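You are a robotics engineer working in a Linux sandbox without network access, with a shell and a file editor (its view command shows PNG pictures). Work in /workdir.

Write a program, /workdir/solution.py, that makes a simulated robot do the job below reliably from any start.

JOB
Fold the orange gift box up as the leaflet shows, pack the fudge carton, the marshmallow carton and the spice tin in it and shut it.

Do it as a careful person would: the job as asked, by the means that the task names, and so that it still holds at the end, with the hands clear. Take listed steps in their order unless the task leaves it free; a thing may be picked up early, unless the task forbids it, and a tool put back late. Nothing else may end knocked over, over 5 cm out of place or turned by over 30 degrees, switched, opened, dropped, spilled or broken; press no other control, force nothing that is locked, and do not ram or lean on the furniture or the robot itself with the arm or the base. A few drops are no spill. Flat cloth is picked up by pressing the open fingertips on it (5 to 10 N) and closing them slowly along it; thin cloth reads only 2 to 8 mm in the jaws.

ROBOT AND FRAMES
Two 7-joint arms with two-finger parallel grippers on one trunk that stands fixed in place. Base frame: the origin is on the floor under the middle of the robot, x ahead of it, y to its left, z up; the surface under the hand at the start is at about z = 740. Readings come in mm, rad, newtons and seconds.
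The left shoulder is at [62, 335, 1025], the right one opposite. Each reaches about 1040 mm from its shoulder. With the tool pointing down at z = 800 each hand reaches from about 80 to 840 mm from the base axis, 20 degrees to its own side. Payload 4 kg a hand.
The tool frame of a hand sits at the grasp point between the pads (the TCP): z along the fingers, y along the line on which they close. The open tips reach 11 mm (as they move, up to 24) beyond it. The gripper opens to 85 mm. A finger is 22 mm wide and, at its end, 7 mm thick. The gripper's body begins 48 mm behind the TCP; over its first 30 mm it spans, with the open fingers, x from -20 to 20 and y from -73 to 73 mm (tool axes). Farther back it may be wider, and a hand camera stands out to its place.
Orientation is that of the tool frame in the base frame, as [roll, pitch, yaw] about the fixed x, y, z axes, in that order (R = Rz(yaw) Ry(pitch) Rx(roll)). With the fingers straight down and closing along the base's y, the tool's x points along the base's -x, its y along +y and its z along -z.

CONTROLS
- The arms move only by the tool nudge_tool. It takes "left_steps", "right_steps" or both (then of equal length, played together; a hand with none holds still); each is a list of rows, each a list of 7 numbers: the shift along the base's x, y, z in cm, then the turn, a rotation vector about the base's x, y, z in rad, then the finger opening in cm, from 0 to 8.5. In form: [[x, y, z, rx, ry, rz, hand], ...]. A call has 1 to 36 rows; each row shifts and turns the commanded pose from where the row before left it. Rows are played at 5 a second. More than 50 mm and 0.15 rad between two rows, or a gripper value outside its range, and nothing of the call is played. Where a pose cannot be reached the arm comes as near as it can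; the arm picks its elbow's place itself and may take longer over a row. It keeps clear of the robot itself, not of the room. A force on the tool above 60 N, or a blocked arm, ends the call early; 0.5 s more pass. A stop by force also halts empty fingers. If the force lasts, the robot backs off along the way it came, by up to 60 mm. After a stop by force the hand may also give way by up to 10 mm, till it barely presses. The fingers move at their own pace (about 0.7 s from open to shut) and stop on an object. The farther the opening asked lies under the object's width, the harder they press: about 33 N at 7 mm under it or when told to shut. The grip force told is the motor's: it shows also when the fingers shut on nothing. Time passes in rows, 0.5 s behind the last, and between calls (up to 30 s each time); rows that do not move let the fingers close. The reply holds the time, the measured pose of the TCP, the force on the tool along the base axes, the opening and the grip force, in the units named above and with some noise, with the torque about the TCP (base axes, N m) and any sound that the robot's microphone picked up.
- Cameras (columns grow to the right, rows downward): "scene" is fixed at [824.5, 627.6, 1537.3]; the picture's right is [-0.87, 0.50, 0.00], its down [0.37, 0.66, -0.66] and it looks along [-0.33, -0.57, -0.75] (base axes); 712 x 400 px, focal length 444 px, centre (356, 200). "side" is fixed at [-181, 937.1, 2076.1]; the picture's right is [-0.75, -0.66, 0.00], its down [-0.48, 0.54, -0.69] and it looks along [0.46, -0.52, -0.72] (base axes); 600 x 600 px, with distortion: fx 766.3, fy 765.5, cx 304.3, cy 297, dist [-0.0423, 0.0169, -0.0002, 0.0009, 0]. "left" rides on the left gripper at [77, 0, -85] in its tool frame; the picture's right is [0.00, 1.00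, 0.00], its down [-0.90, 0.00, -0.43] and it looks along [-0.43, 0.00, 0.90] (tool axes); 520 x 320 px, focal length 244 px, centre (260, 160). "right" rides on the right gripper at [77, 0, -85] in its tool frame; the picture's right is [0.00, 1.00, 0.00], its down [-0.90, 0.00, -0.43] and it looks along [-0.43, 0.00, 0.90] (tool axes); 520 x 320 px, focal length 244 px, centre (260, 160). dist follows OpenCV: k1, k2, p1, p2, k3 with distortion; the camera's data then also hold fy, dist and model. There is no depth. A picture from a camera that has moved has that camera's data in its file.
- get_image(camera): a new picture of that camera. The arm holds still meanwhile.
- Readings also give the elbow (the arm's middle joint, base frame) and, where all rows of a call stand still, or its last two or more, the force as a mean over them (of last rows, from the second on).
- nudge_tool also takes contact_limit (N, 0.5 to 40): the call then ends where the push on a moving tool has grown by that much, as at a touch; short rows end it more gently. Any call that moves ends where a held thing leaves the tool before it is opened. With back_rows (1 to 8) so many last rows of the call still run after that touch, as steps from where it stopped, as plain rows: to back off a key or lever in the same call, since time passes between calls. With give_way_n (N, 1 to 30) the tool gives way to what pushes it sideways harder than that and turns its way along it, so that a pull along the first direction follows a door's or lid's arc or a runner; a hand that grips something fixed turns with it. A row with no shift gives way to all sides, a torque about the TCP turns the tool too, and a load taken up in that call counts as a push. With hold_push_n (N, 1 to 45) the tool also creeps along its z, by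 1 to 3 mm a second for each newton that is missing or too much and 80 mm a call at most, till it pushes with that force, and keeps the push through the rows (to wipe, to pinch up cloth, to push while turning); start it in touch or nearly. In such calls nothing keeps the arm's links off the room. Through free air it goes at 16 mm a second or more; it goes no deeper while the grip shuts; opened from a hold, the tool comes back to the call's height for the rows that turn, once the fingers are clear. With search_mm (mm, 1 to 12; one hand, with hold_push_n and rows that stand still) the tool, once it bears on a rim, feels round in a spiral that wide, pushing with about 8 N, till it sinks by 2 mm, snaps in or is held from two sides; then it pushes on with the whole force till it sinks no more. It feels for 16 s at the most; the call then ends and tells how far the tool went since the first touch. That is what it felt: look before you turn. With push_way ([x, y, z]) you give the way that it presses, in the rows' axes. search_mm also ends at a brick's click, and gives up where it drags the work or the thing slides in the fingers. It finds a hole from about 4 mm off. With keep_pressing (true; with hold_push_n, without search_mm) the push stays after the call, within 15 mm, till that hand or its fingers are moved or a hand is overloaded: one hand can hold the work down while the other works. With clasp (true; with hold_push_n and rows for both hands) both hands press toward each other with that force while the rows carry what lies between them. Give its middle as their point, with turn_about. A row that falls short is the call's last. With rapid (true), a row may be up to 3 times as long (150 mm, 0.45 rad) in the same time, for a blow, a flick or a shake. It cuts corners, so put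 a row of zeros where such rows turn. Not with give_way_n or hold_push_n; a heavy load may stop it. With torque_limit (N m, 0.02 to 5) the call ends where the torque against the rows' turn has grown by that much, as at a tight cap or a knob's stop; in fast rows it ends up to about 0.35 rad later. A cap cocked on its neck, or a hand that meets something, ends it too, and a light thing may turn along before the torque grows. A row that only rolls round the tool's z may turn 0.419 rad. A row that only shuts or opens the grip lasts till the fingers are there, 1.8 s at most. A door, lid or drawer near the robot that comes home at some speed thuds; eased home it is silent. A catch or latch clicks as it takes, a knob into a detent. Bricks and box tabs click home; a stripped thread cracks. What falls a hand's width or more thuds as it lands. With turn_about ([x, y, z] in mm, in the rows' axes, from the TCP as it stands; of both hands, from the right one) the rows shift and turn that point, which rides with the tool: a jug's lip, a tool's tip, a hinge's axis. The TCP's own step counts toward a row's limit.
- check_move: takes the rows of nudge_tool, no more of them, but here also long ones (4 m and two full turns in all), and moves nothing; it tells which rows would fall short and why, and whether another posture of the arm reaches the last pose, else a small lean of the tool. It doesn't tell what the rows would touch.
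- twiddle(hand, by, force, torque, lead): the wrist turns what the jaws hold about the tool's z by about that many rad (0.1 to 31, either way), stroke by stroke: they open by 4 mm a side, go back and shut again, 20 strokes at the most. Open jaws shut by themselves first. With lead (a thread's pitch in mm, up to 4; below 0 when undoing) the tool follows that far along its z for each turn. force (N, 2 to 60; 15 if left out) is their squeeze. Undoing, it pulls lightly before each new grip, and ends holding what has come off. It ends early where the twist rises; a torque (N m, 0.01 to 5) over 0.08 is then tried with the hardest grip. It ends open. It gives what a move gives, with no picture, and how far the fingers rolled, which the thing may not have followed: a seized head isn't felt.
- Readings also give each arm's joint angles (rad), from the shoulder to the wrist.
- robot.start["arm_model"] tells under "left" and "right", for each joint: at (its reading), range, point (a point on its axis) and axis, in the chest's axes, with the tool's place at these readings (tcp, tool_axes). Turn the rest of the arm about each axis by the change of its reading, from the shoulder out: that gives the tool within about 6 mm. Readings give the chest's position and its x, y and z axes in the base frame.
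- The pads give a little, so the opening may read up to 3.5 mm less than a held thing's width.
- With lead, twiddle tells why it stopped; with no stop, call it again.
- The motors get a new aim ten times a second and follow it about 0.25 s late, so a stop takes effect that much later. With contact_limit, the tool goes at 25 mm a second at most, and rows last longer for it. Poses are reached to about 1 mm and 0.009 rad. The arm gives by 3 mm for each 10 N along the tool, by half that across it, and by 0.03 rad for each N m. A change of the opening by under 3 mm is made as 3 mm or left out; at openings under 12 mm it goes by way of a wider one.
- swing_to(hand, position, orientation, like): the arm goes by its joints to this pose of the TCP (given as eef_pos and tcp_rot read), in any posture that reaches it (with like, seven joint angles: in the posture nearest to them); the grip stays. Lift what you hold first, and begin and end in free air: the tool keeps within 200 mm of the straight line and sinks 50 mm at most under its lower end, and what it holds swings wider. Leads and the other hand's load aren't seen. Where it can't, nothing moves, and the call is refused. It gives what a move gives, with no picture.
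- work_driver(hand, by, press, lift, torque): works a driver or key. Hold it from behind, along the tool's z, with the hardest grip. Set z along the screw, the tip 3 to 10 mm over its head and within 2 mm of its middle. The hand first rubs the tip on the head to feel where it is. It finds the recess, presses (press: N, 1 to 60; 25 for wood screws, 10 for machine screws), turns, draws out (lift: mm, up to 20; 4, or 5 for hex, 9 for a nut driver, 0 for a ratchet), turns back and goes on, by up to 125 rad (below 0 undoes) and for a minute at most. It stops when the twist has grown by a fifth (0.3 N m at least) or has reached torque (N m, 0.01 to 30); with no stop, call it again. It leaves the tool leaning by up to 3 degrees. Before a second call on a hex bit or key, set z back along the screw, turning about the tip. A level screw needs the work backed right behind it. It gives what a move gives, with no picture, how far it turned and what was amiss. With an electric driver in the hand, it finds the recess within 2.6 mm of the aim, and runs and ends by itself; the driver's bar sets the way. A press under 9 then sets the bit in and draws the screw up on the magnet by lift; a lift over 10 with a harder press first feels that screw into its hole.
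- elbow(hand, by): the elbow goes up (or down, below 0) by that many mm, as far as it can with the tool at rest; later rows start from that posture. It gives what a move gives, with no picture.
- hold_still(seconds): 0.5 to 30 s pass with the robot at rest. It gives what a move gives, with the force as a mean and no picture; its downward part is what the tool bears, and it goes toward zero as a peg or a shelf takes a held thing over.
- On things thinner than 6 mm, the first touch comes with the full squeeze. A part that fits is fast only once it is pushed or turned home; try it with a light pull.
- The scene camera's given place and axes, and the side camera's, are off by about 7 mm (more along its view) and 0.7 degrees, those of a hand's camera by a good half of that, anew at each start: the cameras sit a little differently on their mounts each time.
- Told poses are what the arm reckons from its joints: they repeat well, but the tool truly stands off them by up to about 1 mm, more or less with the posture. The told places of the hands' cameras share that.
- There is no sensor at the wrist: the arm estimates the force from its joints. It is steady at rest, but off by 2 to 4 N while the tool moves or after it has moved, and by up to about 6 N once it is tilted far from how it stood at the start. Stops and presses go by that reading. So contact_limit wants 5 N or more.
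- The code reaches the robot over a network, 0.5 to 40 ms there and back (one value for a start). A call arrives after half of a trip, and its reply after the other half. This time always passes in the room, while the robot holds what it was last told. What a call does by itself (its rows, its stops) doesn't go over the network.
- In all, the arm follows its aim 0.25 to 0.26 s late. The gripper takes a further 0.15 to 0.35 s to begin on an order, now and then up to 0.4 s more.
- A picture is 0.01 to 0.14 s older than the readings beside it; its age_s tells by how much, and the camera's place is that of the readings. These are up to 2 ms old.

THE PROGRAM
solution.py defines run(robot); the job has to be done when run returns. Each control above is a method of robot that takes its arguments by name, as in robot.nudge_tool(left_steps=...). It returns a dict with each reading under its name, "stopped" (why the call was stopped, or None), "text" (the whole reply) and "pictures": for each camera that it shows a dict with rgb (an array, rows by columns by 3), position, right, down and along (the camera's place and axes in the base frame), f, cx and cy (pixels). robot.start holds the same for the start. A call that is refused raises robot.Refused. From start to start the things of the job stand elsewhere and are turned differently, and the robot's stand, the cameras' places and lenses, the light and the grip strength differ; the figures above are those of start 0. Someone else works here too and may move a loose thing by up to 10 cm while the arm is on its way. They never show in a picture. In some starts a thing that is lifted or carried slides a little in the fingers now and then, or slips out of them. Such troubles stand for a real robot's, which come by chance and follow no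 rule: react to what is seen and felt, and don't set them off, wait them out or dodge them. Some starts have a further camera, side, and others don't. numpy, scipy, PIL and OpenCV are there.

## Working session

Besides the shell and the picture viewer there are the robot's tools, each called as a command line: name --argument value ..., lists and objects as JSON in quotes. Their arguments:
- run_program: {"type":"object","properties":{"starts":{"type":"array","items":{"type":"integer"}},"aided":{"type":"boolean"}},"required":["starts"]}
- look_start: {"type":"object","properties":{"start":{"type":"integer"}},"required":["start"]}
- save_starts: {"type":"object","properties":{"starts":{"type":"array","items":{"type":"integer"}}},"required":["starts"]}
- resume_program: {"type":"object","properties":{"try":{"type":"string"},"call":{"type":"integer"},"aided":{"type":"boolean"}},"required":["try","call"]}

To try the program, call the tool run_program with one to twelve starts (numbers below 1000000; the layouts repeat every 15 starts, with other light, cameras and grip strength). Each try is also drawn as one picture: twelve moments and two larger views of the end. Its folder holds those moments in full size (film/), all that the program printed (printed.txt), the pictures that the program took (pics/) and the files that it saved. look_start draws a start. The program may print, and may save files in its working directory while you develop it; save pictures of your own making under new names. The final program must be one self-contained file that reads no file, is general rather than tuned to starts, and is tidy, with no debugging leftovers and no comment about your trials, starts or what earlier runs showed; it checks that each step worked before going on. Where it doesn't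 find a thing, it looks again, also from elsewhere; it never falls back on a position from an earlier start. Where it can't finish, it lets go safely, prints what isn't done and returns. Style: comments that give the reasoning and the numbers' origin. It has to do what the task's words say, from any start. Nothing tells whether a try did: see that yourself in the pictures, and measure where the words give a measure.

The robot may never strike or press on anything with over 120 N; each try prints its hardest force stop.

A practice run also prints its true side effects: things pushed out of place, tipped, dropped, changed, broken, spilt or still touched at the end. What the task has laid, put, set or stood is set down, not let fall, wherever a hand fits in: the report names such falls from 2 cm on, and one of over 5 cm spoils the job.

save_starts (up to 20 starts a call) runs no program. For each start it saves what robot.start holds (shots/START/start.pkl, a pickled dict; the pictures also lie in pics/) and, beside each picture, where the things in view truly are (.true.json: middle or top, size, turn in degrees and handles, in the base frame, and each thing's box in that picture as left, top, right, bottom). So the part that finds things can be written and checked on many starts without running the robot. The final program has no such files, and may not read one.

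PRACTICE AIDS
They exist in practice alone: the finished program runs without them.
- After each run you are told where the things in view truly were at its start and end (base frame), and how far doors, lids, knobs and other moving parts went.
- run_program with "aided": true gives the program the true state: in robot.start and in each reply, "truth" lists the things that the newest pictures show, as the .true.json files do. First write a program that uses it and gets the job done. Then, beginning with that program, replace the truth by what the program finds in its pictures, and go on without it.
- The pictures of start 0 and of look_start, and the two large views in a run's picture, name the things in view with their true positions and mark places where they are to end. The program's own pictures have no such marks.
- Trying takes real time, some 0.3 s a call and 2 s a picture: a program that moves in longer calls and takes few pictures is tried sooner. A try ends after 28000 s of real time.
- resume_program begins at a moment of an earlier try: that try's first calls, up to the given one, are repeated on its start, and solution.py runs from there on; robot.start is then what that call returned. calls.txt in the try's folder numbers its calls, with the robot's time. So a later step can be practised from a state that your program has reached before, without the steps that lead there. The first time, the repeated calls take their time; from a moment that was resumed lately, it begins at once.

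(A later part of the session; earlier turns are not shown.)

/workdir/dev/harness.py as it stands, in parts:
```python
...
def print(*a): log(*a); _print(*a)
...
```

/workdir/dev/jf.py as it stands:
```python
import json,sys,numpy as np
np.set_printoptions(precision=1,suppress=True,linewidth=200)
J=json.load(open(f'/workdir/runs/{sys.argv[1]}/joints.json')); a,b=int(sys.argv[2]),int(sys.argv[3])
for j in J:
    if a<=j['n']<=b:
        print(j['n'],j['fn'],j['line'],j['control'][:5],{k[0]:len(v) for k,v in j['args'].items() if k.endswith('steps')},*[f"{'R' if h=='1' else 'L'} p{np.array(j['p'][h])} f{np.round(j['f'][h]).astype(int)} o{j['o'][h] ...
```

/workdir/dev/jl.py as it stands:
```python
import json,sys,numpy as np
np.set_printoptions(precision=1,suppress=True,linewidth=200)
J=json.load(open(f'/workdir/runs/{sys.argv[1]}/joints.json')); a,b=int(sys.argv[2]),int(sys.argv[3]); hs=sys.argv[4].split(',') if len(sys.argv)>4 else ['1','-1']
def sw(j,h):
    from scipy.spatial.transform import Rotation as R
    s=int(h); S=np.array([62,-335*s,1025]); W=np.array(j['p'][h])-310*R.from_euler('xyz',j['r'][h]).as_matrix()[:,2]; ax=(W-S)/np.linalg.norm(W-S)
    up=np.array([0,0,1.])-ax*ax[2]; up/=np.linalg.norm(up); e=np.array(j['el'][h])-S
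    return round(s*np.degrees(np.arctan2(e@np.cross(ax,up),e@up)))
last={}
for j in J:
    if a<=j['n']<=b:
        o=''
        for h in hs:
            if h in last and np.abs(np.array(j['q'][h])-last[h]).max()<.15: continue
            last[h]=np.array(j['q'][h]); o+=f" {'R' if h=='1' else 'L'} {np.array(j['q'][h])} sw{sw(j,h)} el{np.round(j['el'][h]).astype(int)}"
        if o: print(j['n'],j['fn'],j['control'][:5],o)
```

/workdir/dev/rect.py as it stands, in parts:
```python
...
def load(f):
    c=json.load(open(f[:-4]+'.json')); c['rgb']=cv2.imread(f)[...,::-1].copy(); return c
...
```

```bash
cd /workdir; cat runs/054_start81/log.txt | cut -c1-220 | tail -70; ls runs/054_start81; cat runs/054_start81/printed.txt | tail -20
```

```text
STEP 7 raise the right outer wall #192 t=389.70 real=940
  #195 look q0.95 at [508.6  39.2 -90.3] err[ 0.6 -1.8 -0.3] fr68/67 ba71/70 Rfe92/92 Rbe90/89 Lfe99/94 Lbe87/84 Lw8/10 Lo49/48
  #203 look q0.98 at [509.4  39.7 -90. ] err[-0.6 -0.3  0. ] fr68 ba69 Rfe91/92 Rbe91/90 Ro49 Lfe101/94 Lbe88/84 Lw9/10 Lo49
STEP 8 lock the left inner wall #203 t=410.70 real=987
  #206 look q0.98 at [508.9  40.  -89.9] err[-1.1 -0.   0.1] fr67/67 ba70/70 Rfe91/92 Rbe90/90 Ro50/48 Lfe101/94 Lbe89/84 Lw9 Lo52/48
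  #214 look q0.97 at [568.3 -79.8 -89.9] err[ 0.3 -0.8  0.1] fr69 ba70 Rfe92/92 Rbe90/89 Ro50 Lfe99/94 Lbe88/84 Lw10/10 Lo50/48
  #217 look q0.98 at [568.4 -80.9 -89.7] err[ 0.4 -1.9  0.3] fr69/68 ba69/70 Rfe94/92 Rbe90/89 Ro50/48 Lfe99 Lbe88 Lw9 Lo50
  #223 lift_off:1102 TEXT ['stopped in row 3 (right hand): the held thing left the tool; the commanded pose is now the measured one']
  #227 look q0.96 at [572.5 -91.9 -89.5] err[-0.5  0.1  0.5] fr85/83 ba81/83 Rfe95 Rbe91/89 Ro47 Lfe99/90 Lbe88/90 Lw9/7 Lo90/90 Lt80/70 Li98/111
  #229 force {1: 40, -1: 4}
  #230 set_tabs:1301 TEXT ['heard: click, click']
  #230 force {1: 37, -1: 1}
  #239 look q0.98 at [573.2 -93.  -89.6] err[ 0.2 -1.   0.4] fr89 ba87 Rfe95 Rbe92 Ro46/46 Lfe98 Lbe88/90 Lw8/7 Lo92/90 Lt93/86 Li87/93
STEP 9 lock the right inner wall #239 t=492.10 real=1175
  #242 look q1.00 at [572.3 -92.2 -89.6] err[-0.7 -0.2  0.4] fr88/88 ba87/88 Rfe95/91 Rbe92/89 Ro47/46 Lfe98/90 Lbe88/90 Lw8 Lo91/90 Lt93/86 Li87/93
  #250 look q0.99 at [568.  209.7 -90.1] err[-1.  -1.3 -0.1] fr92/89 ba87 Rfe94 Rbe92 Ro47 Lfe98/90 Lbe88/90 Lw7/7 Lo91/90 Lt93/86 Li87/93
  #253 look q1.00 at [568.4 210.5 -90.3] err[-0.6 -0.5 -0.3] fr91/89 ba86/88 Rfe94 Rbe92 Ro47 Lfe98/90 Lbe88/90 Lw7/7 Lo91/90 Lt93/86 Li87/93
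  #264 look q0.98 at [569.1 219.4 -89.3] err[ 0.1 -0.6  0.7] fr89/89 ba87/88 Rfe95/90 Rbe92/90 Ro88/90 Rt80/73 Ri98/108 Lfe98 Lbe88 Lw7/7 Lo90 Lt93 Li87
  #266 set_tabs:1298 TEXT ['heard: click, click']
  #266 force {1: 4, -1: 39}
  #274 look q0.97 at [569.  219.2 -89.5] err[-0.  -0.8  0.5] fr90/89 ba88/89 Rfe92 Rbe90 Ro91 Rt92 Ri87 Lfe98/90 Lbe88/90 Lw7/7 Lo90/90 Lt93/84 Li87/95
STEP 10 slide the box to the middle #274 t=570.80 real=1390
  #277 look q1.00 at [568.3 219.8 -89.6] err[-0.7 -0.2  0.4] fr91/89 ba88/89 Rfe92/90 Rbe90 Ro85/90 Rt92/82 Ri87/98 Lfe98/90 Lbe88 Lw7 Lo90/90 Lt93/84 Li87/95
  #285 look q0.97 at [563.5   0.2 -90.1] err[-0.5 -0.8 -0.1] fr91 ba88 Rfe91 Rbe89/90 Ro92/90 Rt92/82 Ri87/98 Lfe98 Lbe88 Lw7/7 Lo90/90 Lt93/84 Li87/95
  #288 look q0.99 at [563.6  -0.3 -90.2] err[-0.4 -1.3 -0.2] fr91 ba89 Rfe91 Rbe89/90 Ro91/90 Rt92/82 Ri87/98 Lfe98 Lbe88 Lw7/7 Lo90/90 Lt94/84 Li87/95
STEP 11 pack the fudge carton #288 t=592.20 real=1446
  #290 fudge [0.78, 0.78, 0.77] [728.6 400.1  -9.9] 42 [1.6 0.1 0.1]
  #290 marsh [0.83, 0.83, 0.61] [571.  399.4 -33.9] 42 [2.  0.4 1.1]
pack the fudge carton: the fudge carton is not squarely between the fingers
  #300 look q0.91 at [563.6  -0.3 -90.6] err[-0.4 -1.3 -0.6] fr91 ba88 Rfe91 Rbe89/90 Ro90/90 Rt93/82 Ri87/98 Lfe98 Lbe88 Lw7/7 Lo90/90 Lt94/84 Li87/95
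pack the fudge carton: not done yet
  #302 fudge [0.85, 0.85, 0.6] [697.  327.9  -8.4] 42 [ 1.  -0.1 -0.4]
  #302 marsh [0.83, 0.83, 0.61] [570.3 399.  -34.2] 42 [1.3 0.  0.8]
  #304 fudge [0.77, 0.77, 0.64] [696.6 327.1  -8.4] 42 [ 0.6 -0.9 -0.4]
  #304 marsh [0.82, 0.82, 0.54] [569.9 397.8 -33.6] 42 [ 0.9 -1.2  1.4]
  #311 look q0.99 at [563.4   0.  -90. ] err[-0.6 -1.   0. ] fr90 ba89 Rfe91 Rbe89 Ro88/90 Rt93/82 Ri87 Lfe98/90 Lbe88/90 Lw7/7 Lo90/90 Lt94/84 Li87/95
  #315 set_down:830 TEXT ["stopped in row 6 (left hand): the force on the tool changed by as much as was asked; the commanded pose now lies on the row's line, as far along as the tool got"]
  #318 fudge [0.79, 0.68, 0.68] [560.4  34.6  -0.9] 42 [-1.6 -0.4 -0.9]
  #321 look q0.99 at [563.7  -0.  -90.2] err[-0.3 -1.  -0.2] fr91 ba89 Rfe91 Rbe88 Ro90/90 Rt93/82 Ri87/98 Lfe97 Lbe88/90 Lw7/7 Lo91/90 Lt94/84 Li87/95
STEP 12 pack the marshmallow carton #321 t=662.50 real=1605
  #323 fudge [0.55, 0.41, 0.37] no
  #323 marsh [0.81, 0.81, 0.57] [569.6 398.1 -34.5] 42 [ 0.6 -0.9  0.5]
  #330 look q0.99 at [563.4  -0.  -90. ] err[-0.6 -1.   0. ] fr91 ba89 Rfe91 Rbe88 Ro88/90 Rt93/82 Ri87 Lfe97/90 Lbe88/90 Lw7/7 Lo90/90 Lt94/84 Li87/95
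  #334 set_down:830 TEXT ["stopped in row 3 (left hand): the force on the tool changed by as much as was asked; the commanded pose now lies on the row's line, as far along as the tool got"]
  #337 fudge [0.72, 0.68, 0.59] [562.8  39.7  -0.6] 42 [ -1.2 -10.3  -0.6]
  #337 marsh [0.86, 0.86, 0.67] [561.   -2.6   0. ] 42 [-2.  -0.6  0. ]
  #340 look q0.99 at [563.5  -0.  -90.2] err[-0.5 -1.  -0.2] fr91 ba89 Rfe90 Rbe88 Ro91/90 Rt93/82 Ri87/98 Lfe97/90 Lbe87 Lw7/7 Lo90/90 Lt94/84 Li87/95
STEP 13 pack the spice tin #340 t=705.00 real=1700
  #342 fudge [0.39, 0.36, 0.34] no
  #342 spice [0.76, 0.76, 0.41] [ 748.3 -400.2    0. ] 49 [  0.3  -0.2 -62. ]
pack the spice tin: there is no way to grip the spice tin
  #350 look q0.98 at [562.7   0.1 -90. ] err[-1.3 -0.9 -0. ] fr92 ba89 Rfe90 Rbe88 Ro91/90 Rt93/82 Ri87/98 Lfe97/90 Lbe89 Lw7/7 Lo90/90 Lt94/84 Li87/95
pack the spice tin: not done yet
  #352 fudge [0.25, 0.24, 0.24] no
  #352 spice [0.81, 0.81, 0.38] [ 747.9 -398.8    0. ] 49 [ -0.1   1.2 -62. ]
  #354 fudge [0.38, 0.36, 0.31] no
  #354 spice [0.77, 0.77, 0.4] [ 747.9 -399.8    0. ] 49 [ -0.1   0.2 -62. ]
  #360 set_down:830 TEXT ["stopped in row 8 (right hand): the force on the tool changed by as much as was asked; the commanded pose now lies on the row's line, as far along as the tool got"]
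  #364 fudge [0.38, 0.36, 0.32] no
  #364 spice [0.76, 0.76, 0.41] [ 748.8 -400.5    0. ] 49 [ -0.2   0.5 -62. ]
pack the spice tin: there is no way to grip the spice tin
  #371 look q0.99 at [563.2   0.1 -90.1] err[-0.8 -0.9 -0.1] fr92 ba89 Rfe90/90 Rbe88 Ro91/90 Rt93/82 Ri87/98 Lfe96 Lbe88 Lw7/7 Lo91/90 Lt95/84 Li87/95
pack the spice tin: not done yet
  #373 fudge [0.24, 0.24, 0.24] no
  #373 spice [0.81, 0.81, 0.39] [ 749.2 -400.5    0. ] 49 [  0.2   0.5 -62. ]
  #379 set_down:830 TEXT ["stopped in row 8 (right hand): the force on the tool changed by as much as was asked; the commanded pose now lies on the row's line, as far along as the tool got"]
  #383 fudge [0.39, 0.36, 0.36] no
  #383 spice [0.75, 0.75, 0.42] [ 748.3 -399.3    0. ] 49 [ -0.7   0.7 -62. ]
pack the spice tin: there is no way to grip the spice tin
STOPPED dev: enough
calls.txt
film
film.png
joints.json
log.txt
pics
printed.txt
solution.py
state_0.json
state_1.json
state_10.json
state_11.json
state_12.json
state_13.json
state_2.json
state_3.json
state_4.json
state_5.json
state_6.json
state_7.json
state_8.json
state_9.json
pack the fudge carton: the fudge carton is not squarely between the fingers
pack the fudge carton: not done yet
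pack the spice tin: there is no way to grip the spice tin
pack the spice tin: not done yet
pack the spice tin: there is no way to grip the spice tin
pack the spice tin: not done yet
pack the spice tin: there is no way to grip the spice tin
STOPPED dev: enough
```

```bash
cd /workdir; cat dev/harness.py; cat dev/build.py; cat dev/rand.py
```

```text
# ======================= DEV HARNESS =======================
import json, time, traceback
np.set_printoptions(precision=1, suppress=True, linewidth=220)
def tname(n):
    if isinstance(n, str): return {"floor": "-", "front": "front wall", "back": "back wall", "lid": "lid", "tuck": "tuck flap"}[n]
    return NAME[n[1]] + " " + {"wing": "lid wing", "outer": "outer wall", "top": "wall top", "inner": "inner wall"}.get(n[0], n[0])
def short(n): return n[:2] if isinstance(n, str) else NAME[n[1]][0].upper() + "".join(w[0] for w in n[0].split())
JL = []; LOG = []; _print = print
def log(*a): LOG.append(" ".join(map(str, a)))
def print(*a): log(*a); _print(*a)
_fit = fit; SHARE = [0]
def fit(*a, **k):
    r = _fit(*a, **k); SHARE[0] = r[1]; return r
class DevArms(Arms):
    n = 0; truth = {}
    def call(self, control, **a):
        try: rep = super().call(control, **a)
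        except Trouble: print("  REFUSED", control); raise
        self.n += 1; self.note(rep)
        odd = [l for l in rep["text"].split("\n") if l.strip() and not l.startswith(("t:", "left_", "right_", "chest", "left joints", "right joints", "stops so far"))]
        fr = [f for f in traceback.extract_stack() if f.name not in ("call", "move", "go", "grip", "carry", "wait", "swing")][-1]
        if odd and control != "get_image":
            log(f"  #{self.n} {fr.name}:{fr.lineno} TEXT", [l[:230] for l in odd])
        big = {h: round(norm(self.reading(h, "force"))) for h in NAME}
        if max(big.values()) > 32: log(f"  #{self.n} force", big)
        if control != "get_image":
            JL.append(dict(n=self.n, t=rep["t"], fn=fr.name, line=fr.lineno, control=control, args=a, q={h: self.reading(h, "joint angles").tolist() for h in NAME},
                           el={h: self.reading(h, "elbow").tolist() for h in NAME}, f={h: self.reading(h, "force").tolist() for h in NAME},
                           p={h: self.reading(h, "eef_pos").tolist() for h in NAME}, r={h: self.reading(h, "tcp_rot").tolist() for h in NAME},
                           o={h: float(self.reading(h, "opening")) for h in NAME}))
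        return rep
    def note(self, rep):
        t = rep.get("truth")
        if t:
            for x in (t["things"] if isinstance(t, dict) else t): self.truth[x["name"].replace("orange gift box ", "")] = dict(x, n=self.n)
class Dev(Job):
    def __init__(self, robot):
        super().__init__(robot); self.arms = DevArms(robot); self.arms.note(robot.start)
    def locate(self, views, folded=()):
        ok = super().locate(views, folded); self.report(self.state(), SHARE[0] if ok else -1); return ok
    def report(self, state, share):
        T = self.arms.truth; b = T.get("orange gift box"); o = f"  #{self.arms.n} look q{share:.2f} at {state[:3]}"
        if b: o += f" err{np.r_[state[:2] - b['centre'][:2], wrap(state[2] - b['yaw'])]}" + (f" TILT{b['tilt']}" if b['tilt'] > 2 else "")
        for n, a in zip(CREASES, state[3:]):
            t = T.get(tname(n)); t = t["now"] if t and t["n"] >= self.arms.n - 1 and "now" in t else None
            if abs(a) > 5 or (t and abs(t) > 5): o += f" {short(n)}{a:.0f}" + ("" if t is None else f"/{t:.0f}")
        log(o)
    def sight(self, item, views, least=0.66):
        S = sorted((round(float(s[0]), 2) for v in views for s in item_sightings(item, v, lambda p: CARD * self.in_box(p), lambda p: True)), reverse=True)
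        ok = super().sight(item, views, least); t = self.arms.truth.get(item.name)
        if ok or S: log(f"  #{self.arms.n} {item.name[:5]} {S[:3]}", *([item.place[:3], item.size[1], t and np.r_[item.place[:2] - t["centre"][:2], wrap(item.place[2] - t["yaw"], 180)]] if ok else ["no"]))
        return ok
    def save(self, k):
        d = dict(k=k, n=self.arms.n, eyes={h: [e.white.tolist(), e.mount.tolist()] for h, e in self.eyes.items()}, state=self.state().tolist(),
                 edge=[*self.edge.origin[:2].tolist(), float(self.edge.yaw)],
                 items=[[None if i.place is None else list(map(float, i.place)), i.size, i.is_round, i.handled] for i in self.items],
                 aim={h: [w.position.tolist(), w.turn.tolist(), float(w.opening)] for h, w in self.arms.aim.items()})
        json.dump(d, open(f"state_{k}.json", "w"))
    def restore(self, d):
        for h, (w, m) in d["eyes"].items(): self.eyes[int(h)].white, self.eyes[int(h)].mount = np.float32(w), np.array(m)
        self.box, self.angles, self.edge = Frame(*d["state"][:3]), dict(zip(CREASES, [0.0] * (len(CREASES) + 3 - len(d["state"])) + d["state"][3:])), Frame(*d["edge"])
        for i, (p, s, r, hd) in zip(self.items, d["items"]): i.place, i.size, i.is_round, i.handled = None if p is None else np.array(p), tuple(s), r, hd
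        for h, (p, R, o) in d["aim"].items(): self.arms.aim[int(h)] = Way(np.array(p), np.array(R), o)
        self.arms.n = d["n"]
    def run(self):
        steps = self.steps(); first = 0; t0 = time.time()
        try:
            d = None
            for c in RESUME:
                if abs(c["t"] - self.arms.reply["t"]) < 0.3: d = c
            if d: self.restore(d); first = d["k"]
            else:
                assert self.arms.reply["t"] < 1, self.arms.reply["t"]
                self.survey(); self.report(self.state(), 0); log("edge", self.edge.origin[0], self.edge.yaw, [e.mount for e in self.eyes.values()])
            for k in range(first, min(LAST + 1, len(steps))):
                log(f"STEP {k} {steps[k].what} #{self.arms.n} t={self.arms.reply['t']:.2f} real={time.time() - t0:.0f}"); self.save(k)
                self.carry_out(steps[k])
            print(f"STEP {k + 1} END #{self.arms.n} t={self.arms.reply['t']:.2f} real={time.time() - t0:.0f}"); self.save(k + 1)
        except Trouble as trouble:
            print("STOPPED", trouble)
        except Exception:
            print(traceback.format_exc())
        open("log.txt", "w").write("\n".join(LOG) + "\n"); json.dump(JL, open("joints.json", "w"))
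    def carry_out(self, step):
        self.fails = 0
        super().carry_out(step)
    def let_go(self):
        self.fails += 1
        if self.fails > MAXFAIL: raise Trouble("dev: enough")
        super().let_go()
def run(robot):
    Dev(robot).run()
#!/usr/bin/env python
"""build.py final | build.py LAST [run:step ...]"""
import sys,glob,json,re,py_compile
src=''.join(open(f).read() for f in sorted(glob.glob('/workdir/src/*.py')))
if sys.argv[1]!='final':
    R=[]
    for a in sys.argv[2:]:
        r,k=a.split(':'); d=glob.glob(f'/workdir/runs/{r}*')[0]
        s=json.load(open(glob.glob(f'{d}/**/state_{k}.json',recursive=True)[0]))
        s['t']=float(re.search(rf'STEP {k} .* t=([\d.]+)',open(d+'/printed.txt').read()+''.join(open(f).read() for f in glob.glob(d+'/log.txt'))).group(1)); R.append(s); print(d,'call',s['n'],'t',s['t'])
    src+=f'\nLAST={sys.argv[1]}\nMAXFAIL=2\nRESUME={R!r}\n'+open('/workdir/dev/harness.py').read()
open('/workdir/solution.py','w').write(src); py_compile.compile('/workdir/solution.py',doraise=True)
# random layouts like the 15 known ones; steps 0-1 and the picks, kinematics only
import sys,io,contextlib
f=open('/workdir/dev/fast.py').read()
exec(f[:f.index("if __name__")])
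def deep(s): return '/'.join([f.name for f in traceback.extract_stack() if f.filename=='<string>' and f.name not in ('<module>','run','carry_out','call','move','go','grip','carry','rep','where','nudge_tool','swing_to','elbow','note','swing','<dictcomp>','<listcomp>')][:4])
def draw(seed):
    g=np.random.default_rng(seed); xe=g.uniform(275,500)
    while 1:
        yaw=g.uniform(-180,180); c=np.array([xe+g.uniform(125,275),g.uniform(-120,190),0]); o=c-rot(Z,yaw)@(0,85,0); F=Frame(*o[:2],yaw)
        O=F.world(FLAT)
        if o[0]-xe>110 and o[0]-xe<260 and O[:,0].max()-xe<485 and O[:,0].min()-xe>-80: break
    S=box_solid([*o[:2],yaw]+[0]*len(CREASES)); T={'orange gift box':dict(centre=o,yaw=yaw)}; P=[]
    for k,size,y in (('fudge carton',(70,42,30),(145,465)),('marshmallow carton',(60,42,32),(145,465)),('spice tin',(49,49,32),(-520,-165))):
        for _ in range(999):
            p=[xe+g.uniform(80,420),g.uniform(*y),g.uniform(-180,180),0]; s=item_solid(p,size,k[0]=='s')[0]
            if min(clearance(s,x) for x in S)>8 and all(clearance(s,x)>25 for x in P) and p[0]<890: break
        P.append(s); T[k]=dict(centre=p[:2],yaw=p[2])
    return xe,T
def one(seed):
    Fast.where=deep if 'deep' in ARG else Fast.where
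    xe,T=draw(seed); r=Fast(seed%15); r.swings=[]; r.T=T; XE[r.n]=xe; j=Blind(r); out=io.StringIO(); drag=[]
    d=j.drag_blank; j.drag_blank=lambda:(drag.append(1),d(),setattr(j,'box',Frame(*(j.box.origin+.4*(j.edge.world((0,max(110,520-xe),0))-j.box.world(MIDDLE)))[:2],j.box.yaw)))
    sb=j.slide_blank; N=[]; j.slide_blank=lambda g:(N.append(1),sb(g))
    with contextlib.redirect_stdout(out):
        try:
            j.survey(); S=j.steps()
            for k in (0,1): j.carry_out(S[k])
            if 'pack' in ARG:
                j.angles.update({k:88 for k in CREASES if k not in('floor','lid','tuck') and k[0]!='wing'})
                for k in (10,11,12,13): j.carry_out(S[k])
        except Trouble as t: print('STOP',t)
    fl=[]
    for k,v in r.bad.items():
        f=[]
        if v['y']>(570 if k[1]=='r' else 700): f.append(f"y{v['y']:.0f}")
        if v['e']>2: f.append(f"ERR{v['e']:.0f}")
        if v['j2']<0: f.append('j2flip')
        if f: fl.append(f"{k[0]}.{k[1]}:"+','.join(f))
    txt=list(dict.fromkeys(out.getvalue().splitlines()))
    if TRACE: print(out.getvalue()); txt=[]
    return seed,xe,T,len(N),len(drag),txt,fl
if __name__=='__main__':
    from multiprocessing import Pool
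    a,b=[int(x) for x in ARG if x.isdigit()]; ns=[]
    for seed,xe,T,n,dr,txt,fl in Pool(2).imap(one,range(a,b)):
        ns.append(n)
        if dr or txt or fl or n>3: print(seed,f'xe{xe:.0f}',[(k[0],*(int(x) for x in (*v['centre'][:2],v['yaw']))) for k,v in T.items()],'strokes',n,'drag',dr,txt[:3],fl)
    print('strokes',np.bincount(ns))
```

```bash
cd /workdir; head -50 runs/054_start80/log.txt | cut -c1-330; echo; head -32 runs/054_start81/log.txt | cut -c1-200
```

```text
  #11 look q0.00 at [ 590.4  -35.9 -231.8] err[-0.6 -0.9  0.2]
edge 389.0 -90.0 [array([0.4, 1.2, 4.8, 0.4, 0.3, 0.2]), array([ 3.4,  0.7,  5. , -0.3, -0.1, -0.2])]
STEP 0 move the things to be packed aside #11 t=14.30 real=109
  #14 fudge [0.84, 0.84, 0.8] [721.4 240.3 -34.5] 42 [-0.6  0.3 -0.5]
  #14 marsh [0.79, 0.76, 0.6] [610.3 343.8 -61.5] 42 [ 0.3 -0.2 -0.5]
  #14 spice [0.8, 0.8, 0.31] [ 702.8 -400.6    0. ] 49 [-1.2 -0.6 47. ]
  #16 fudge [0.82, 0.82, 0.81] [722.4 239.9 -34.5] 42 [ 0.4 -0.1 -0.5]
  #16 marsh [0.83, 0.83] [610.  343.7 -60.6] 42 [-0.  -0.3  0.4]
  #26 fudge [0.87, 0.87, 0.87] [729.  399.7 -34.5] 42 [-0.  -0.3 -0.5]
  #26 marsh [0.82, 0.82] [610.4 343.3 -60.6] 42 [ 0.4 -0.7  0.4]
  #32 set_down:830 TEXT ["stopped in row 8 (left hand): the force on the tool changed by as much as was asked; the commanded pose now lies on the row's line, as far along as the tool got"]
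  #37 look q0.97 at [ 590.3  -35.5 -231.8] err[-0.7 -0.5  0.2]
STEP 1 raise the front wall #37 t=83.50 real=239
  #40 look q0.89 at [ 590.3  -36.2 -231.8] err[-0.7 -1.2  0.2]
  #47 look q0.98 at [ 563.5   60.8 -184.2] err[-0.5 -1.2 -0.2]
  #50 look q0.91 at [ 562.9   60.8 -184.1] err[-1.1 -1.2 -0.1]
  #57 look q0.95 at [476.   -6.5 -94. ] err[ 0.  -0.5  0. ]
  #60 look q0.97 at [476.6  -6.9 -93.8] err[ 0.6 -0.9  0.2]
  #67 look q0.96 at [477.4  -7.4 -90.5] err[ 0.4 -0.4 -0.5]
  #70 look q0.97 at [477.3  -6.4 -90.6] err[ 0.3  0.6 -0.6]
  #72 front_wall:1123 TEXT ["left hand out of reach, approached as far as the arm can: row 11 (row 11: the arm would meet the robot's body; short by 11.0 mm and 0.0 rad)"]
raise the front wall: a pose is out of reach
  #82 look q0.97 at [477.  -11.2 -90.3] err[ 0.  -1.2 -0.3]
raise the front wall: not done yet
  #85 look q0.97 at [477.  -10.1 -90.5] err[ 0.  -0.1 -0.5]
  #95 look q0.97 at [478.8 -10.3 -90.4] err[-0.2 -1.3 -0.4] fr76/75
STEP 2 lift the back wall #95 t=189.60 real=477
  #98 look q0.99 at [478.9 -10.2 -90.5] err[-0.1 -1.2 -0.5] fr76/75
  #107 look q0.98 at [410.4  -0.2 -90.2] err[ 0.4 -0.2 -0.2] fr75/75
  #110 look q0.98 at [410.4   0.2 -90.2] err[ 0.4  0.2 -0.2] fr74/75
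  #118 lift_back:1152 TEXT ['stopped in row 5 (right hand): the held thing left the tool; the commanded pose is now the measured one']
  #122 look q0.98 at [407.7  -1.6 -92. ] err[-0.3 -0.6  0. ] fr75 ba40 Lw4/10
STEP 3 raise the back wall #122 t=234.30 real=579
  #125 look q0.97 at [407.7  -1.2 -91.9] err[-0.3 -0.2  0.1] fr75/75 ba40/38
  #133 look q0.98 at [500.  -80.3 -90.2] err[-0.  -0.3 -0.2] fr76 ba37 Lw5/10
  #137 look q0.92 at [501.2 -80.6 -90.2] err[ 1.2 -0.6 -0.2] fr75/75 ba38/36 Lw10
  #150 look q0.97 at [503.9 -83.3 -88.7] err[ 0.9 -0.3  0.3] fr75 ba75 Lw10/10
STEP 4 fold in the right ears #150 t=287.70 real=702
  #153 look q0.97 at [503.4 -83.4 -88.7] err[ 0.4 -0.4  0.3] fr75/74 ba75/74 Lw10/10
  #161 look q0.97 at [470.7   0.3 -90. ] err[-0.3 -0.7 -0. ] fr75 ba73 Lw10/10
  #165 look q0.98 at [472.1   0.1 -90.1] err[ 1.1 -0.9 -0.1] fr75/74 ba73/72 Lw9/10
  #177 look q0.98 at [472.5  -0.1 -89.9] err[ 0.5 -1.1  0.1] fr67 ba68 Rfe94/91 Rbe90/90 Lw10/10
STEP 5 fold in the left ears #177 t=348.60 real=821
  #181 look q0.96 at [473.4   0.3 -89.7] err[ 1.4 -0.7  0.3] fr67/68 ba68/66 Rfe92/91 Rbe90/90 Lw10/10
  #193 look q0.95 at [475.9  -0.9 -92.1] err[-0.1  0.1 -0.1] fr68 ba72 Rfe91/91 Rbe91/90 Lfe94/92 Lbe88/85 Lw11/12
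STEP 6 raise the left outer wall #193 t=384.70 real=894
  #196 look q0.99 at [476.1  -1.1 -92.2] err[ 0.1 -0.1 -0.2] fr69/68 ba72/71 Rfe91/91 Rbe91/90 Lfe96/92 Lbe89/85 Lw9
  #204 look q0.96 at [406.7  40.4 -90.1] err[-0.3 -0.6 -0.1] fr69 ba71 Rfe93/91 Rbe92/90 Lfe99/92 Lbe90/85 Lw10/12
  #208 look q0.96 at [407.7  40.8 -90.3] err[ 0.7 -0.2 -0.3] fr68/68 ba71/70 Rfe90/91 Rbe91/90 Lfe99/92 Lbe90/85 Lw12
  #216 look q0.98 at [407.1  41.1 -90.2] err[ 0.1  0.1 -0.2] fr69 ba70 Rfe90/91 Rbe91/90 Lfe98/92 Lbe91/85 Lw11/12 Lo51/49

  #11 look q0.00 at [610.9   5.  -92.3] err[ 0.9 -1.  -0.3]
edge 488.0 -90.0 [array([-0. ,  0.3,  1.9, -0.6,  0.3, -0.2]), array([-0.4, -3.3, -0.1, -0.4,  0.4,  0.1])]
STEP 0 move the things to be packed aside #11 t=14.60 real=114
  #14 fudge [0.87, 0.87, 0.5] [820.3 183.7 -10.5] 42 [-0.7 -0.3 -1.5]
  #14 marsh [0.77, 0.73, 0.7] [564.9 358.6 -36. ] 42 [-2.1 -0.4 -1. ]
  #14 spice [0.81, 0.79] [ 784.9 -246.6    0. ] 49 [  0.9  -0.6 -62. ]
  #16 fudge [0.86, 0.86, 0.86] [822.2 183.3  -9. ] 42 [ 1.2 -0.7  0. ]
  #18 fudge [0.91, 0.91, 0.91] [822.1 183.7  -9.6] 42 [ 1.1 -0.3 -0.6]
  #24 set_down:830 TEXT ["stopped in row 8 (left hand): the force on the tool changed by as much as was asked; the commanded pose now lies on the row's line, as far along as the tool got"]
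  #28 fudge [0.45, 0.45, 0.41] no
  #28 marsh [0.82, 0.82] [566.9 358.2 -34.8] 42 [-0.1 -0.8  0.2]
  #34 set_down:830 TEXT ["stopped in row 8 (left hand): the force on the tool changed by as much as was asked; the commanded pose now lies on the row's line, as far along as the tool got"]
  #38 fudge [0.31, 0.24, 0.23] no
  #38 spice [0.81, 0.81] [ 783.2 -245.     0. ] 49 [ -0.8   1.  -62. ]
  #44 set_down:830 TEXT ["stopped in row 8 (right hand): the force on the tool changed by as much as was asked; the commanded pose now lies on the row's line, as far along as the tool got"]
  #49 look q0.93 at [610.    5.9 -92.4] err[-0.  -0.1 -0.4]
STEP 1 raise the front wall #49 t=104.10 real=296
  #52 look q0.84 at [611.2   5.8 -92.2] err[ 1.2 -0.2 -0.2]
  #59 look q0.99 at [579.8  -2.  -91.1] err[-0.2 -1.  -0.1]
  #62 look q0.98 at [579.4  -2.7 -91. ] err[-0.6 -1.7  0. ]
  #72 look q0.99 at [581.5  -2.  -91.1] err[ 0.5 -1.  -0.1] fr75/74
STEP 2 lift the back wall #72 t=148.20 real=405
  #75 look q0.99 at [581.4  -2.5 -91.1] err[ 0.4 -1.5 -0.1] fr73/74
  #83 look q0.98 at [507.3   0.7 -89.9] err[-0.7 -1.3  0.1] fr74/74
  #86 look q0.99 at [508.   -0.1 -89.8] err[ 0.  -2.1  0.2] fr73/74
  #94 lift_back:1152 TEXT ['stopped in row 6 (right hand): the held thing left the tool; the commanded pose is now the measured one']
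  #98 look q0.98 at [502.7  -1.7 -92.3] err[-0.3 -1.7 -0.3] fr73 ba39 Lw3/11
STEP 3 raise the back wall #98 t=192.00 real=511
  #101 look q0.98 at [503.   -0.9 -92.2] err[ 0.  -0.9 -0.2] fr72/73 ba40/36
  #109 look q0.97 at [507.3 -80.1 -89.8] err[ 0.3 -1.1  0.2] fr73 ba37 Lw5/11
  #112 look q0.99 at [508.7 -80.9 -89.7] err[ 1.7 -1.9  0.3] fr74/73 ba37/35 Lw9
  #126 look q0.98 at [512.1 -81.3 -88.7] err[ 1.1 -0.3  0.3] fr73 ba75 Lw10/11
```

```bash
cd /workdir; for s in 83 85 67; do echo == $s; grep -n -B4 -A8 -E "squarely|slipped|no way" runs/054_start$s/log.txt | cut -c1-200; done; tail -12 runs/054_start67/log.txt | cut -c1-200
```

```text
== 83
85-  #323 look q0.91 at [569.    0.2 -90.3] err[ 2.   0.2 -0.3] fr91 ba89 Rfe91 Rbe92 Ro90/90 Rt96/84 Ri87/95 Lfe100 Lbe88/90 Lw8/8 Lo91/90 Lt95/92 Li87/87
86-STEP 13 pack the spice tin #323 t=673.10 real=1579
87-  #325 fudge [0.4, 0.4, 0.35] no
88-  #325 spice [0.76, 0.76, 0.39] [ 730.3 -400.4    0. ] 49 [ -2.7  -1.4 -25. ]
89:pack the spice tin: the spice tin is not squarely between the fingers
90-  #335 look q0.87 at [566.4   0.6 -90.8] err[-0.6  0.6 -0.8] fr92 ba90 Rfe91 Rbe92 Ro91/90 Rt96/84 Ri87/95 Lfe100 Lbe88/90 Lw7/8 Lo92/90 Lt95/92 Li87/87
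91-pack the spice tin: not done yet
92-  #337 fudge [0.37, 0.36, 0.36] no
93-  #337 spice [0.72, 0.4] [ 790.9 -481.2    0. ] 49 [ -2.1  -2.2 -25. ]
94:pack the spice tin: there is no way to grip the spice tin
95-  #344 look q0.87 at [566.3   0.8 -90.7] err[-0.7  0.8 -0.7] fr92 ba90 Rfe90 Rbe92 Ro91/90 Rt97/84 Ri87/95 Lfe100 Lbe87/90 Lw7/8 Lo92/90 Lt95/92 Li87/87
96-pack the spice tin: not done yet
97-  #346 fudge [0.26, 0.26, 0.25] no
98-  #346 spice [0.78, 0.78, 0.37] [ 790.5 -477.6    0. ] 49 [ -2.5   1.4 -25. ]
99-  #352 set_down:830 TEXT ["stopped in row 8 (right hand): the force on the tool changed by as much as was asked; the commanded pose now lies on the row's line, as far along as the tool got"]
100-  #356 fudge [0.43, 0.42, 0.36] no
101-  #356 spice [0.75, 0.75, 0.41] [ 730.9 -475.     0. ] 49 [ -2.1  -0.  -25. ]
102-  #363 look q1.00 at [567.1   0.8 -89.9] err[0.1 0.8 0.1] fr93 ba89 Rfe90/90 Rbe92/90 Ro91/90 Rt97/84 Ri87/95 Lfe100 Lbe88 Lw7/8 Lo88/90 Lt95/92 Li87
== 85
81-  #331 look q0.97 at [521.2  -1.2 -89.9] err[1.2 0.8 0.1] fr91 ba89 Rfe85 Rbe90/90 Ro90/90 Rt96/85 Ri87/94 Lfe94 Lbe91 Lo90/90 Lt94/91 Li87/88
82-STEP 12 pack the marshmallow carton #331 t=679.50 real=1688
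83-  #333 fudge [0.4, 0.4, 0.38] no
84-  #333 marsh [0.81, 0.81, 0.59] [670.4 400.6 -53.4] 42 [-0.6  1.6 -0.4]
85:pack the marshmallow carton: the marshmallow carton is not squarely between the fingers
86-  #343 look q0.97 at [520.8  -1.4 -89.7] err[0.8 0.6 0.3] fr91 ba88 Rfe86 Rbe89/90 Ro91/90 Rt96/85 Ri87/94 Lfe94 Lbe91 Lo90/90 Lt95/91 Li87/88
87-pack the marshmallow carton: not done yet
88-  #345 fudge [0.46, 0.41, 0.37] no
89-  #345 marsh [0.61, 0.46, 0.25] no
90-  #349 marsh [0.81, 0.6, 0.27] [728.7 350.5 -54. ] 42 [ 0.7  1.5 -1. ]
91-  #351 fudge [0.41, 0.41, 0.38] no
92-  #351 marsh [0.77, 0.76, 0.58] [728.1 349.9 -53.1] 42 [ 0.1  0.9 -0.1]
93-  #358 look q0.99 at [521.3  -1.1 -90. ] err[1.3 0.9 0. ] fr90 ba89 Rfe85 Rbe88 Ro84/90 Rt96/85 Ri87 Lfe94/90 Lbe91/90 Lo92/90 Lt95/91 Li87/88
== 67
6-  #14 spice [0.82, 0.78, 0.78] [ 541.7 -447.2    0. ] 49 [  1.7   0.8 -45. ]
7-  #16 fudge [0.88, 0.88, 0.88] [487.6 185.7  51. ] 42 [0.6 0.7 0. ]
8-  #16 marsh [0.72, 0.72] [619.9 148.3 -27.9] 42 [-0.1  0.3  1.1]
9-  #20 take:817 TEXT ['stopped in row 2 (left hand): the held thing left the tool; the commanded pose is now the measured one']
10:move the things to be packed aside: the load has slipped from the fingers
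11-  #27 look q0.98 at [ 569.8 -131.2   47.8] err[-0.2 -0.2 -0.2]
12-move the things to be packed aside: not done yet
13-  #32 fudge [0.9, 0.9, 0.9] [489.  180.7  50.4] 42 [-0.  -0.3  0.4]
14-  #32 marsh [0.72, 0.72] [619.9 148.3 -28.5] 42 [-0.1  0.3  0.5]
15-  #38 set_down:830 TEXT ["stopped in row 8 (left hand): the force on the tool changed by as much as was asked; the commanded pose now lies on the row's line, as far along as the tool got"]
16-  #42 fudge [0.41, 0.4, 0.38] no
17-  #42 marsh [0.79, 0.79] [619.4 148.5 -28.5] 42 [-0.6  0.5  0.5]
18-  #48 set_down:830 TEXT ["stopped in row 8 (left hand): the force on the tool changed by as much as was asked; the commanded pose now lies on the row's line, as far along as the tool got"]
--
88-  #327 fudge [0.91, 0.91, 0.91] [489.6 400.   50.4] 42 [0.6 0.  0.4]
89-  #327 marsh [0.55, 0.33] no
90-  #334 look q0.99 at [520.8  -0.1 -90. ] err[ 2.8 -0.1 -0. ] fr89 ba90 Rfe91 Rbe89 Ro86/90 Rt94/84 Ri87 Lfe93/90 Lbe88/90 Lw12/11 Lo91/90 Lt94/88 Li87/91
91-  #335 pack:906 TEXT ['stopped in row 3 (left hand): the held thing left the tool; the commanded pose is now the measured one']
92:pack the fudge carton: the load has slipped from the fingers
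93-  #342 look q0.97 at [518.5  -0.3 -89.6] err[ 0.5 -0.3  0.4] fr90 ba89 Rfe91 Rbe89/90 Ro89/90 Rt94/84 Ri87/95 Lfe92 Lbe88 Lw11/11 Lo91/90 Lt94/88 Li87/91
94-pack the fudge carton: not done yet
95-  #344 fudge [0.52, 0.48, 0.48] no
96-  #348 fudge [0.86, 0.68, 0.61] [473.1 226.7   0. ] 42 [ 0.1 -0.3  0. ]
97-  #348 marsh [0.53, 0.32] no
98-  #350 fudge [0.84, 0.84, 0.84] [473.5 226.3  -0.6] 42 [ 0.5 -0.7 -0.6]
99-  #350 marsh [0.22, 0.14] no
100-  #357 look q0.99 at [520.3   0.8 -90. ] err[ 2.3  0.8 -0. ] fr89 ba89 Rfe91 Rbe88 Ro83/90 Rt94/84 Ri87 Lfe92/90 Lbe88/90 Lw11/11 Lo92/90 Lt94/88 Li87/91
  #411 look q1.00 at [517.2  -0.2 -90. ] err[ 0.2 -0.2  0. ] fr90/89 ba89/89 Rfe88/90 Rbe86/90 Ro90/90 Rt95/84 Ri87/95 Lfe90 Lbe87 Lw11/11 Lo84 Lt95 Li87
  #425 look q0.98 at [515.3   1.1 -89.6] err[-0.7  0.1  0.4] fr92 ba88 tu70/71 Rfe88 Rbe87 Ro92/90 Rt95/84 Ri87/95 Lfe90 Lbe87/90 Lw11/4 Lo91/90 Lt95/88 Li87/91
STEP 15 fold the lid's left flap #425 t=883.80 real=2080
  #428 look q0.99 at [515.5   1.1 -89.7] err[-0.5  0.1  0.3] fr91/89 ba89/89 tu70/71 Rfe88/90 Rbe87/90 Ro90/90 Rt95/84 Ri87/95 Lfe90 Lbe87 Lw11/4 Lo88 Lt95 Li87
  #438 look q0.97 at [514.5   2.  -89.4] err[-0.5  0.  -0.4] fr93 ba89 tu71/71 Rfe87 Rbe88 Ro91/90 Rt95/84 Ri87/95 Lfe90 Lbe87/90 Lw81/87 Lo92/90 Lt95/88 Li87/91
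STEP 16 fold the lid's right flap #438 t=908.20 real=2141
  #441 look q0.99 at [515.9   2.  -89.4] err[ 0.9 -0.  -0.4] fr91/90 ba89/89 tu72/71 Rfe87 Rbe88 Ro89 Rt95 Ri87 Lfe90/90 Lbe87/90 Lw80/87 Lo92/90 Lt95/88 Li87/91
  #451 look q0.98 at [516.6   2.1 -89. ] err[ 0.6 -0.9 -0. ] fr90 ba89 tu71/71 Rfe88/90 Rbe88 Rw85/86 Ro89/90 Rt95/84 Ri87/95 Lfe89 Lbe88 Lw80/87 Lo91/90 Lt95/86 Li87/93
STEP 17 shut the lid #451 t=934.30 real=2204
  #454 look q1.00 at [517.5   2.1 -89.1] err[ 1.5 -0.9 -0.1] fr91/90 ba89/89 tu71/71 Rfe88 Rbe88 Rw84/86 Ro87 Rt95 Ri87 Lfe89/90 Lbe88/90 Lw85/87 Lo90/90 Lt95/86 Li87/93
  #464 look q1.00 at [514.6   1.6 -89.5] err[-0.4 -0.4  0.5] fr90 ba92 li92 tu89 Rfe89/90 Rbe89 Rw84/89 Ro90/90 Rt95/84 Ri87/95 Lfe89/90 Lbe88/90 Lw85/89 Lo91/90 Lt95/86 Li87/93
STEP 18 END #464 t=961.60 real=2273
```

```bash
cd /workdir; sed -n 1121,1124p runs/054_start80/solution.py; python dev/jl.py 054_start80 66 95; python dev/jf.py 054_start80 68 76
```

```text
        self.poise(RIGHT, [hold(60)], 90)
        self.arms.lower_elbow(LEFT, 150)                              # else the forearm comes in line with the fingers
        self.arms.move({RIGHT: [hold(40), hold(12), hold(-6, 5)], LEFT: [pad(135, 110), pad(135, 40), pad(130, -12)]})
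        self.arms.go(LEFT, hook(0, 6), *map(hook, (8, 16, 25, 35, 45)), *map(push, np.linspace(60, 138, 7)))
68 poise nudge  R [ 0.1  0.9 -0.3  1.4 -0.4  1.  -0.2] sw15 el[ 393 -286 1278] L [-0.1  0.4 -0.   1.7 -0.7  1.2  1.9] sw1 el[ 205  347 1420]
71 lower_elbow elbow  L [ 0.8  0.9  1.7  1.8 -1.3  2.   2.5] sw-68 el[ 302   92 1274]
72 front_wall nudge  L [ 1.8  2.1  2.3  2.3 -1.7  1.9  1.8] sw-140 el[  2 -29 812]
75 try_to nudge  R [ 0.1  0.8 -0.3  1.3 -0.4  1.3 -0.3] sw14 el[ 356 -313 1323]
77 try_to nudge  L [ 1.8  1.9  2.5  2.3 -1.4  1.9  1.9] sw-143 el[-28 -55 879]
78 try_to nudge  L [ 1.9  1.7  2.5  2.2 -1.3  1.8  1.9] sw-133 el[-63 -71 985]
79 settle nudge  R [-0.3  0.4 -0.4  1.7 -0.5  1.1  0.2] sw9 el[ 207 -390 1415] L [ 0.8  0.8  1.5  1.8 -1.2  1.8  2.4] sw-53 el[ 272  128 1327]
80 settle swing  L [-0.4  0.4 -0.5  1.7 -0.5  1.1  1.8] sw14 el[ 207  408 1411]
83 poise nudge  R [ 0.1  0.9 -0.3  1.4 -0.4  1.  -0.2] sw15 el[ 393 -285 1278]
86 lower_elbow elbow  L [-0.8  1.  -1.6  1.7  0.6  1.1  0.8] sw70 el[ 282  597 1262]
87 front_wall nudge  L [ 0.8  0.9 -0.5  2.3  1.8  0.9 -1.2] sw23 el[ 292  116 1303]
88 front_wall nudge  L [ 0.6  0.7 -0.5  2.1  1.7  0.7 -0.8] sw19 el[ 302  187 1338]
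90 front_wall nudge  L [-0.8  1.  -1.6  1.7  0.6  1.1  0.8] sw70 el[ 282  597 1263]
92 settle nudge  R [-0.3  0.4 -0.3  1.7 -0.5  1.1  0.2] sw9 el[ 206 -389 1415]
93 settle swing  L [-0.4  0.4 -0.6  1.7 -0.5  1.1  1.8] sw14 el[ 208  408 1411]
68 poise 1084 nudge {'r': 11, 'l': 11} R p[500.9   2.7 821.5] f[1 0 3] o0 L p[ 476.4  176.  1007.4] f[1 1 1] o0
69 settle 595 nudge {'l': 1} R p[500.7   2.4 821.4] f[ 1 -1  4] o0 L p[ 476.5  176.1 1007.4] f[1 2 1] o0
71 lower_elbow 589 elbow {} R p[500.7   2.4 821.5] f[ 1 -1  4] o0 L p[ 476.6  176.7 1006.9] f[-1  0  1] o0
72 front_wall 1123 nudge {'r': 13, 'l': 13} R p[501.    3.3 766.5] f[ 0 -2  8] o0 L p[371.8  37.  798.8] f[0 0 0] o85
73 try_to 1426 nudge {'r': 1} R p[501.    3.9 769.4] f[1 0 5] o21 L p[371.8  37.  798.9] f[0 0 0] o85
74 try_to 1426 nudge {'r': 2} R p[526.9 -42.3 836.6] f[3 0 1] o20 L p[371.9  37.  798.9] f[0 0 0] o85
75 try_to 1426 nudge {'r': 3} R p[527.  -42.5 938.4] f[ 1 -1  1] o20 L p[371.9  37.  798.9] f[0 0 0] o85
76 try_to 1426 nudge {'l': 1} R p[527.2 -42.3 937.6] f[ 1 -1  2] o20 L p[371.8  37.  798.9] f[0 0 0] o85
```

```bash
cd /workdir; cat dev/jl.py; for d in runs/054_start*; do python - <<EOF
import json
J=json.load(open('$d/joints.json'))
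L=[j for j in J if j['fn'] in('front_wall','lower_elbow')][:4]
k=[i for i,j in enumerate(J) if j['fn']=='lower_elbow'][0]
print('$d'[-8:], ' | '.join(f"{[round(x) for x in j['el']['-1']]} j6={j['q']['-1'][5]:.2f}" for j in J[k-1:k+3]), [round(x) for x in J[k+1]['p']['-1']])
EOF
done
```

```text
import json,sys,numpy as np
np.set_printoptions(precision=1,suppress=True,linewidth=200)
J=json.load(open(f'/workdir/runs/{sys.argv[1]}/joints.json')); a,b=int(sys.argv[2]),int(sys.argv[3]); hs=sys.argv[4].split(',') if len(sys.argv)>4 else ['1','-1']
def sw(j,h):
    from scipy.spatial.transform import Rotation as R
    s=int(h); S=np.array([62,-335*s,1025]); W=np.array(j['p'][h])-310*R.from_euler('xyz',j['r'][h]).as_matrix()[:,2]; ax=(W-S)/np.linalg.norm(W-S)
    up=np.array([0,0,1.])-ax*ax[2]; up/=np.linalg.norm(up); e=np.array(j['el'][h])-S
    return round(s*np.degrees(np.arctan2(e@np.cross(ax,up),e@up)))
last={}
for j in J:
    if a<=j['n']<=b:
        o=''
        for h in hs:
            if h in last and np.abs(np.array(j['q'][h])-last[h]).max()<.15: continue
            last[h]=np.array(j['q'][h]); o+=f" {'R' if h=='1' else 'L'} {np.array(j['q'][h])} sw{sw(j,h)} el{np.round(j['el'][h]).astype(int)}"
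        if o: print(j['n'],j['fn'],j['control'][:5],o)
_start61 [208, 397, 1413] j6=1.10 | [277, 602, 1261] j6=1.10 | [298, 124, 1304] j6=0.93 | [303, 195, 1340] j6=0.73 [378, 42, 762]
_start63 [209, 355, 1418] j6=1.18 | [272, 595, 1274] j6=1.08 | [296, 126, 1307] j6=0.92 | [300, 195, 1343] j6=0.71 [382, 46, 763]
_start67 [157, 401, 1428] j6=1.04 | [234, 612, 1284] j6=1.01 | [237, 61, 1295] j6=1.05 | [269, 158, 1347] j6=0.89 [275, 39, 761]
_start68 [295, 470, 1344] j6=1.14 | [356, 574, 1199] j6=1.32 | [340, 171, 1296] j6=0.83 | [343, 219, 1316] j6=0.69 [476, 40, 761]
_start70 [157, 392, 1430] j6=1.07 | [233, 621, 1275] j6=1.03 | [249, 64, 1291] j6=1.09 | [279, 167, 1345] j6=0.91 [276, 51, 761]
_start72 [248, 381, 1398] j6=1.18 | [306, 584, 1254] j6=1.16 | [296, 135, 1314] j6=0.78 | [302, 189, 1339] j6=0.60 [428, 42, 763]
_start75 [166, 370, 1430] j6=1.11 | [242, 613, 1278] j6=1.03 | [273, 92, 1299] j6=1.01 | [289, 179, 1344] j6=0.83 [325, 42, 762]
_start79 [247, 412, 1392] j6=1.12 | [310, 587, 1246] j6=1.17 | [299, 134, 1311] j6=0.81 | [305, 189, 1336] j6=0.63 [425, 41, 761]
_start80 [205, 347, 1420] j6=1.17 | [302, 92, 1274] j6=2.05 | [2, -29, 812] j6=1.87 | [2, -29, 813] j6=1.87 [372, 37, 799]
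_start81 [293, 441, 1357] j6=1.16 | [351, 570, 1212] j6=1.29 | [333, 168, 1301] j6=0.79 | [336, 213, 1320] j6=0.63 [478, 40, 761]
_start83 [296, 472, 1343] j6=1.14 | [356, 576, 1196] j6=1.33 | [341, 174, 1296] j6=0.83 | [345, 221, 1315] j6=0.69 [477, 42, 761]
_start85 [157, 398, 1429] j6=1.05 | [239, 619, 1274] j6=1.03 | [246, 65, 1293] j6=1.07 | [277, 164, 1345] j6=0.90 [277, 44, 761]
```

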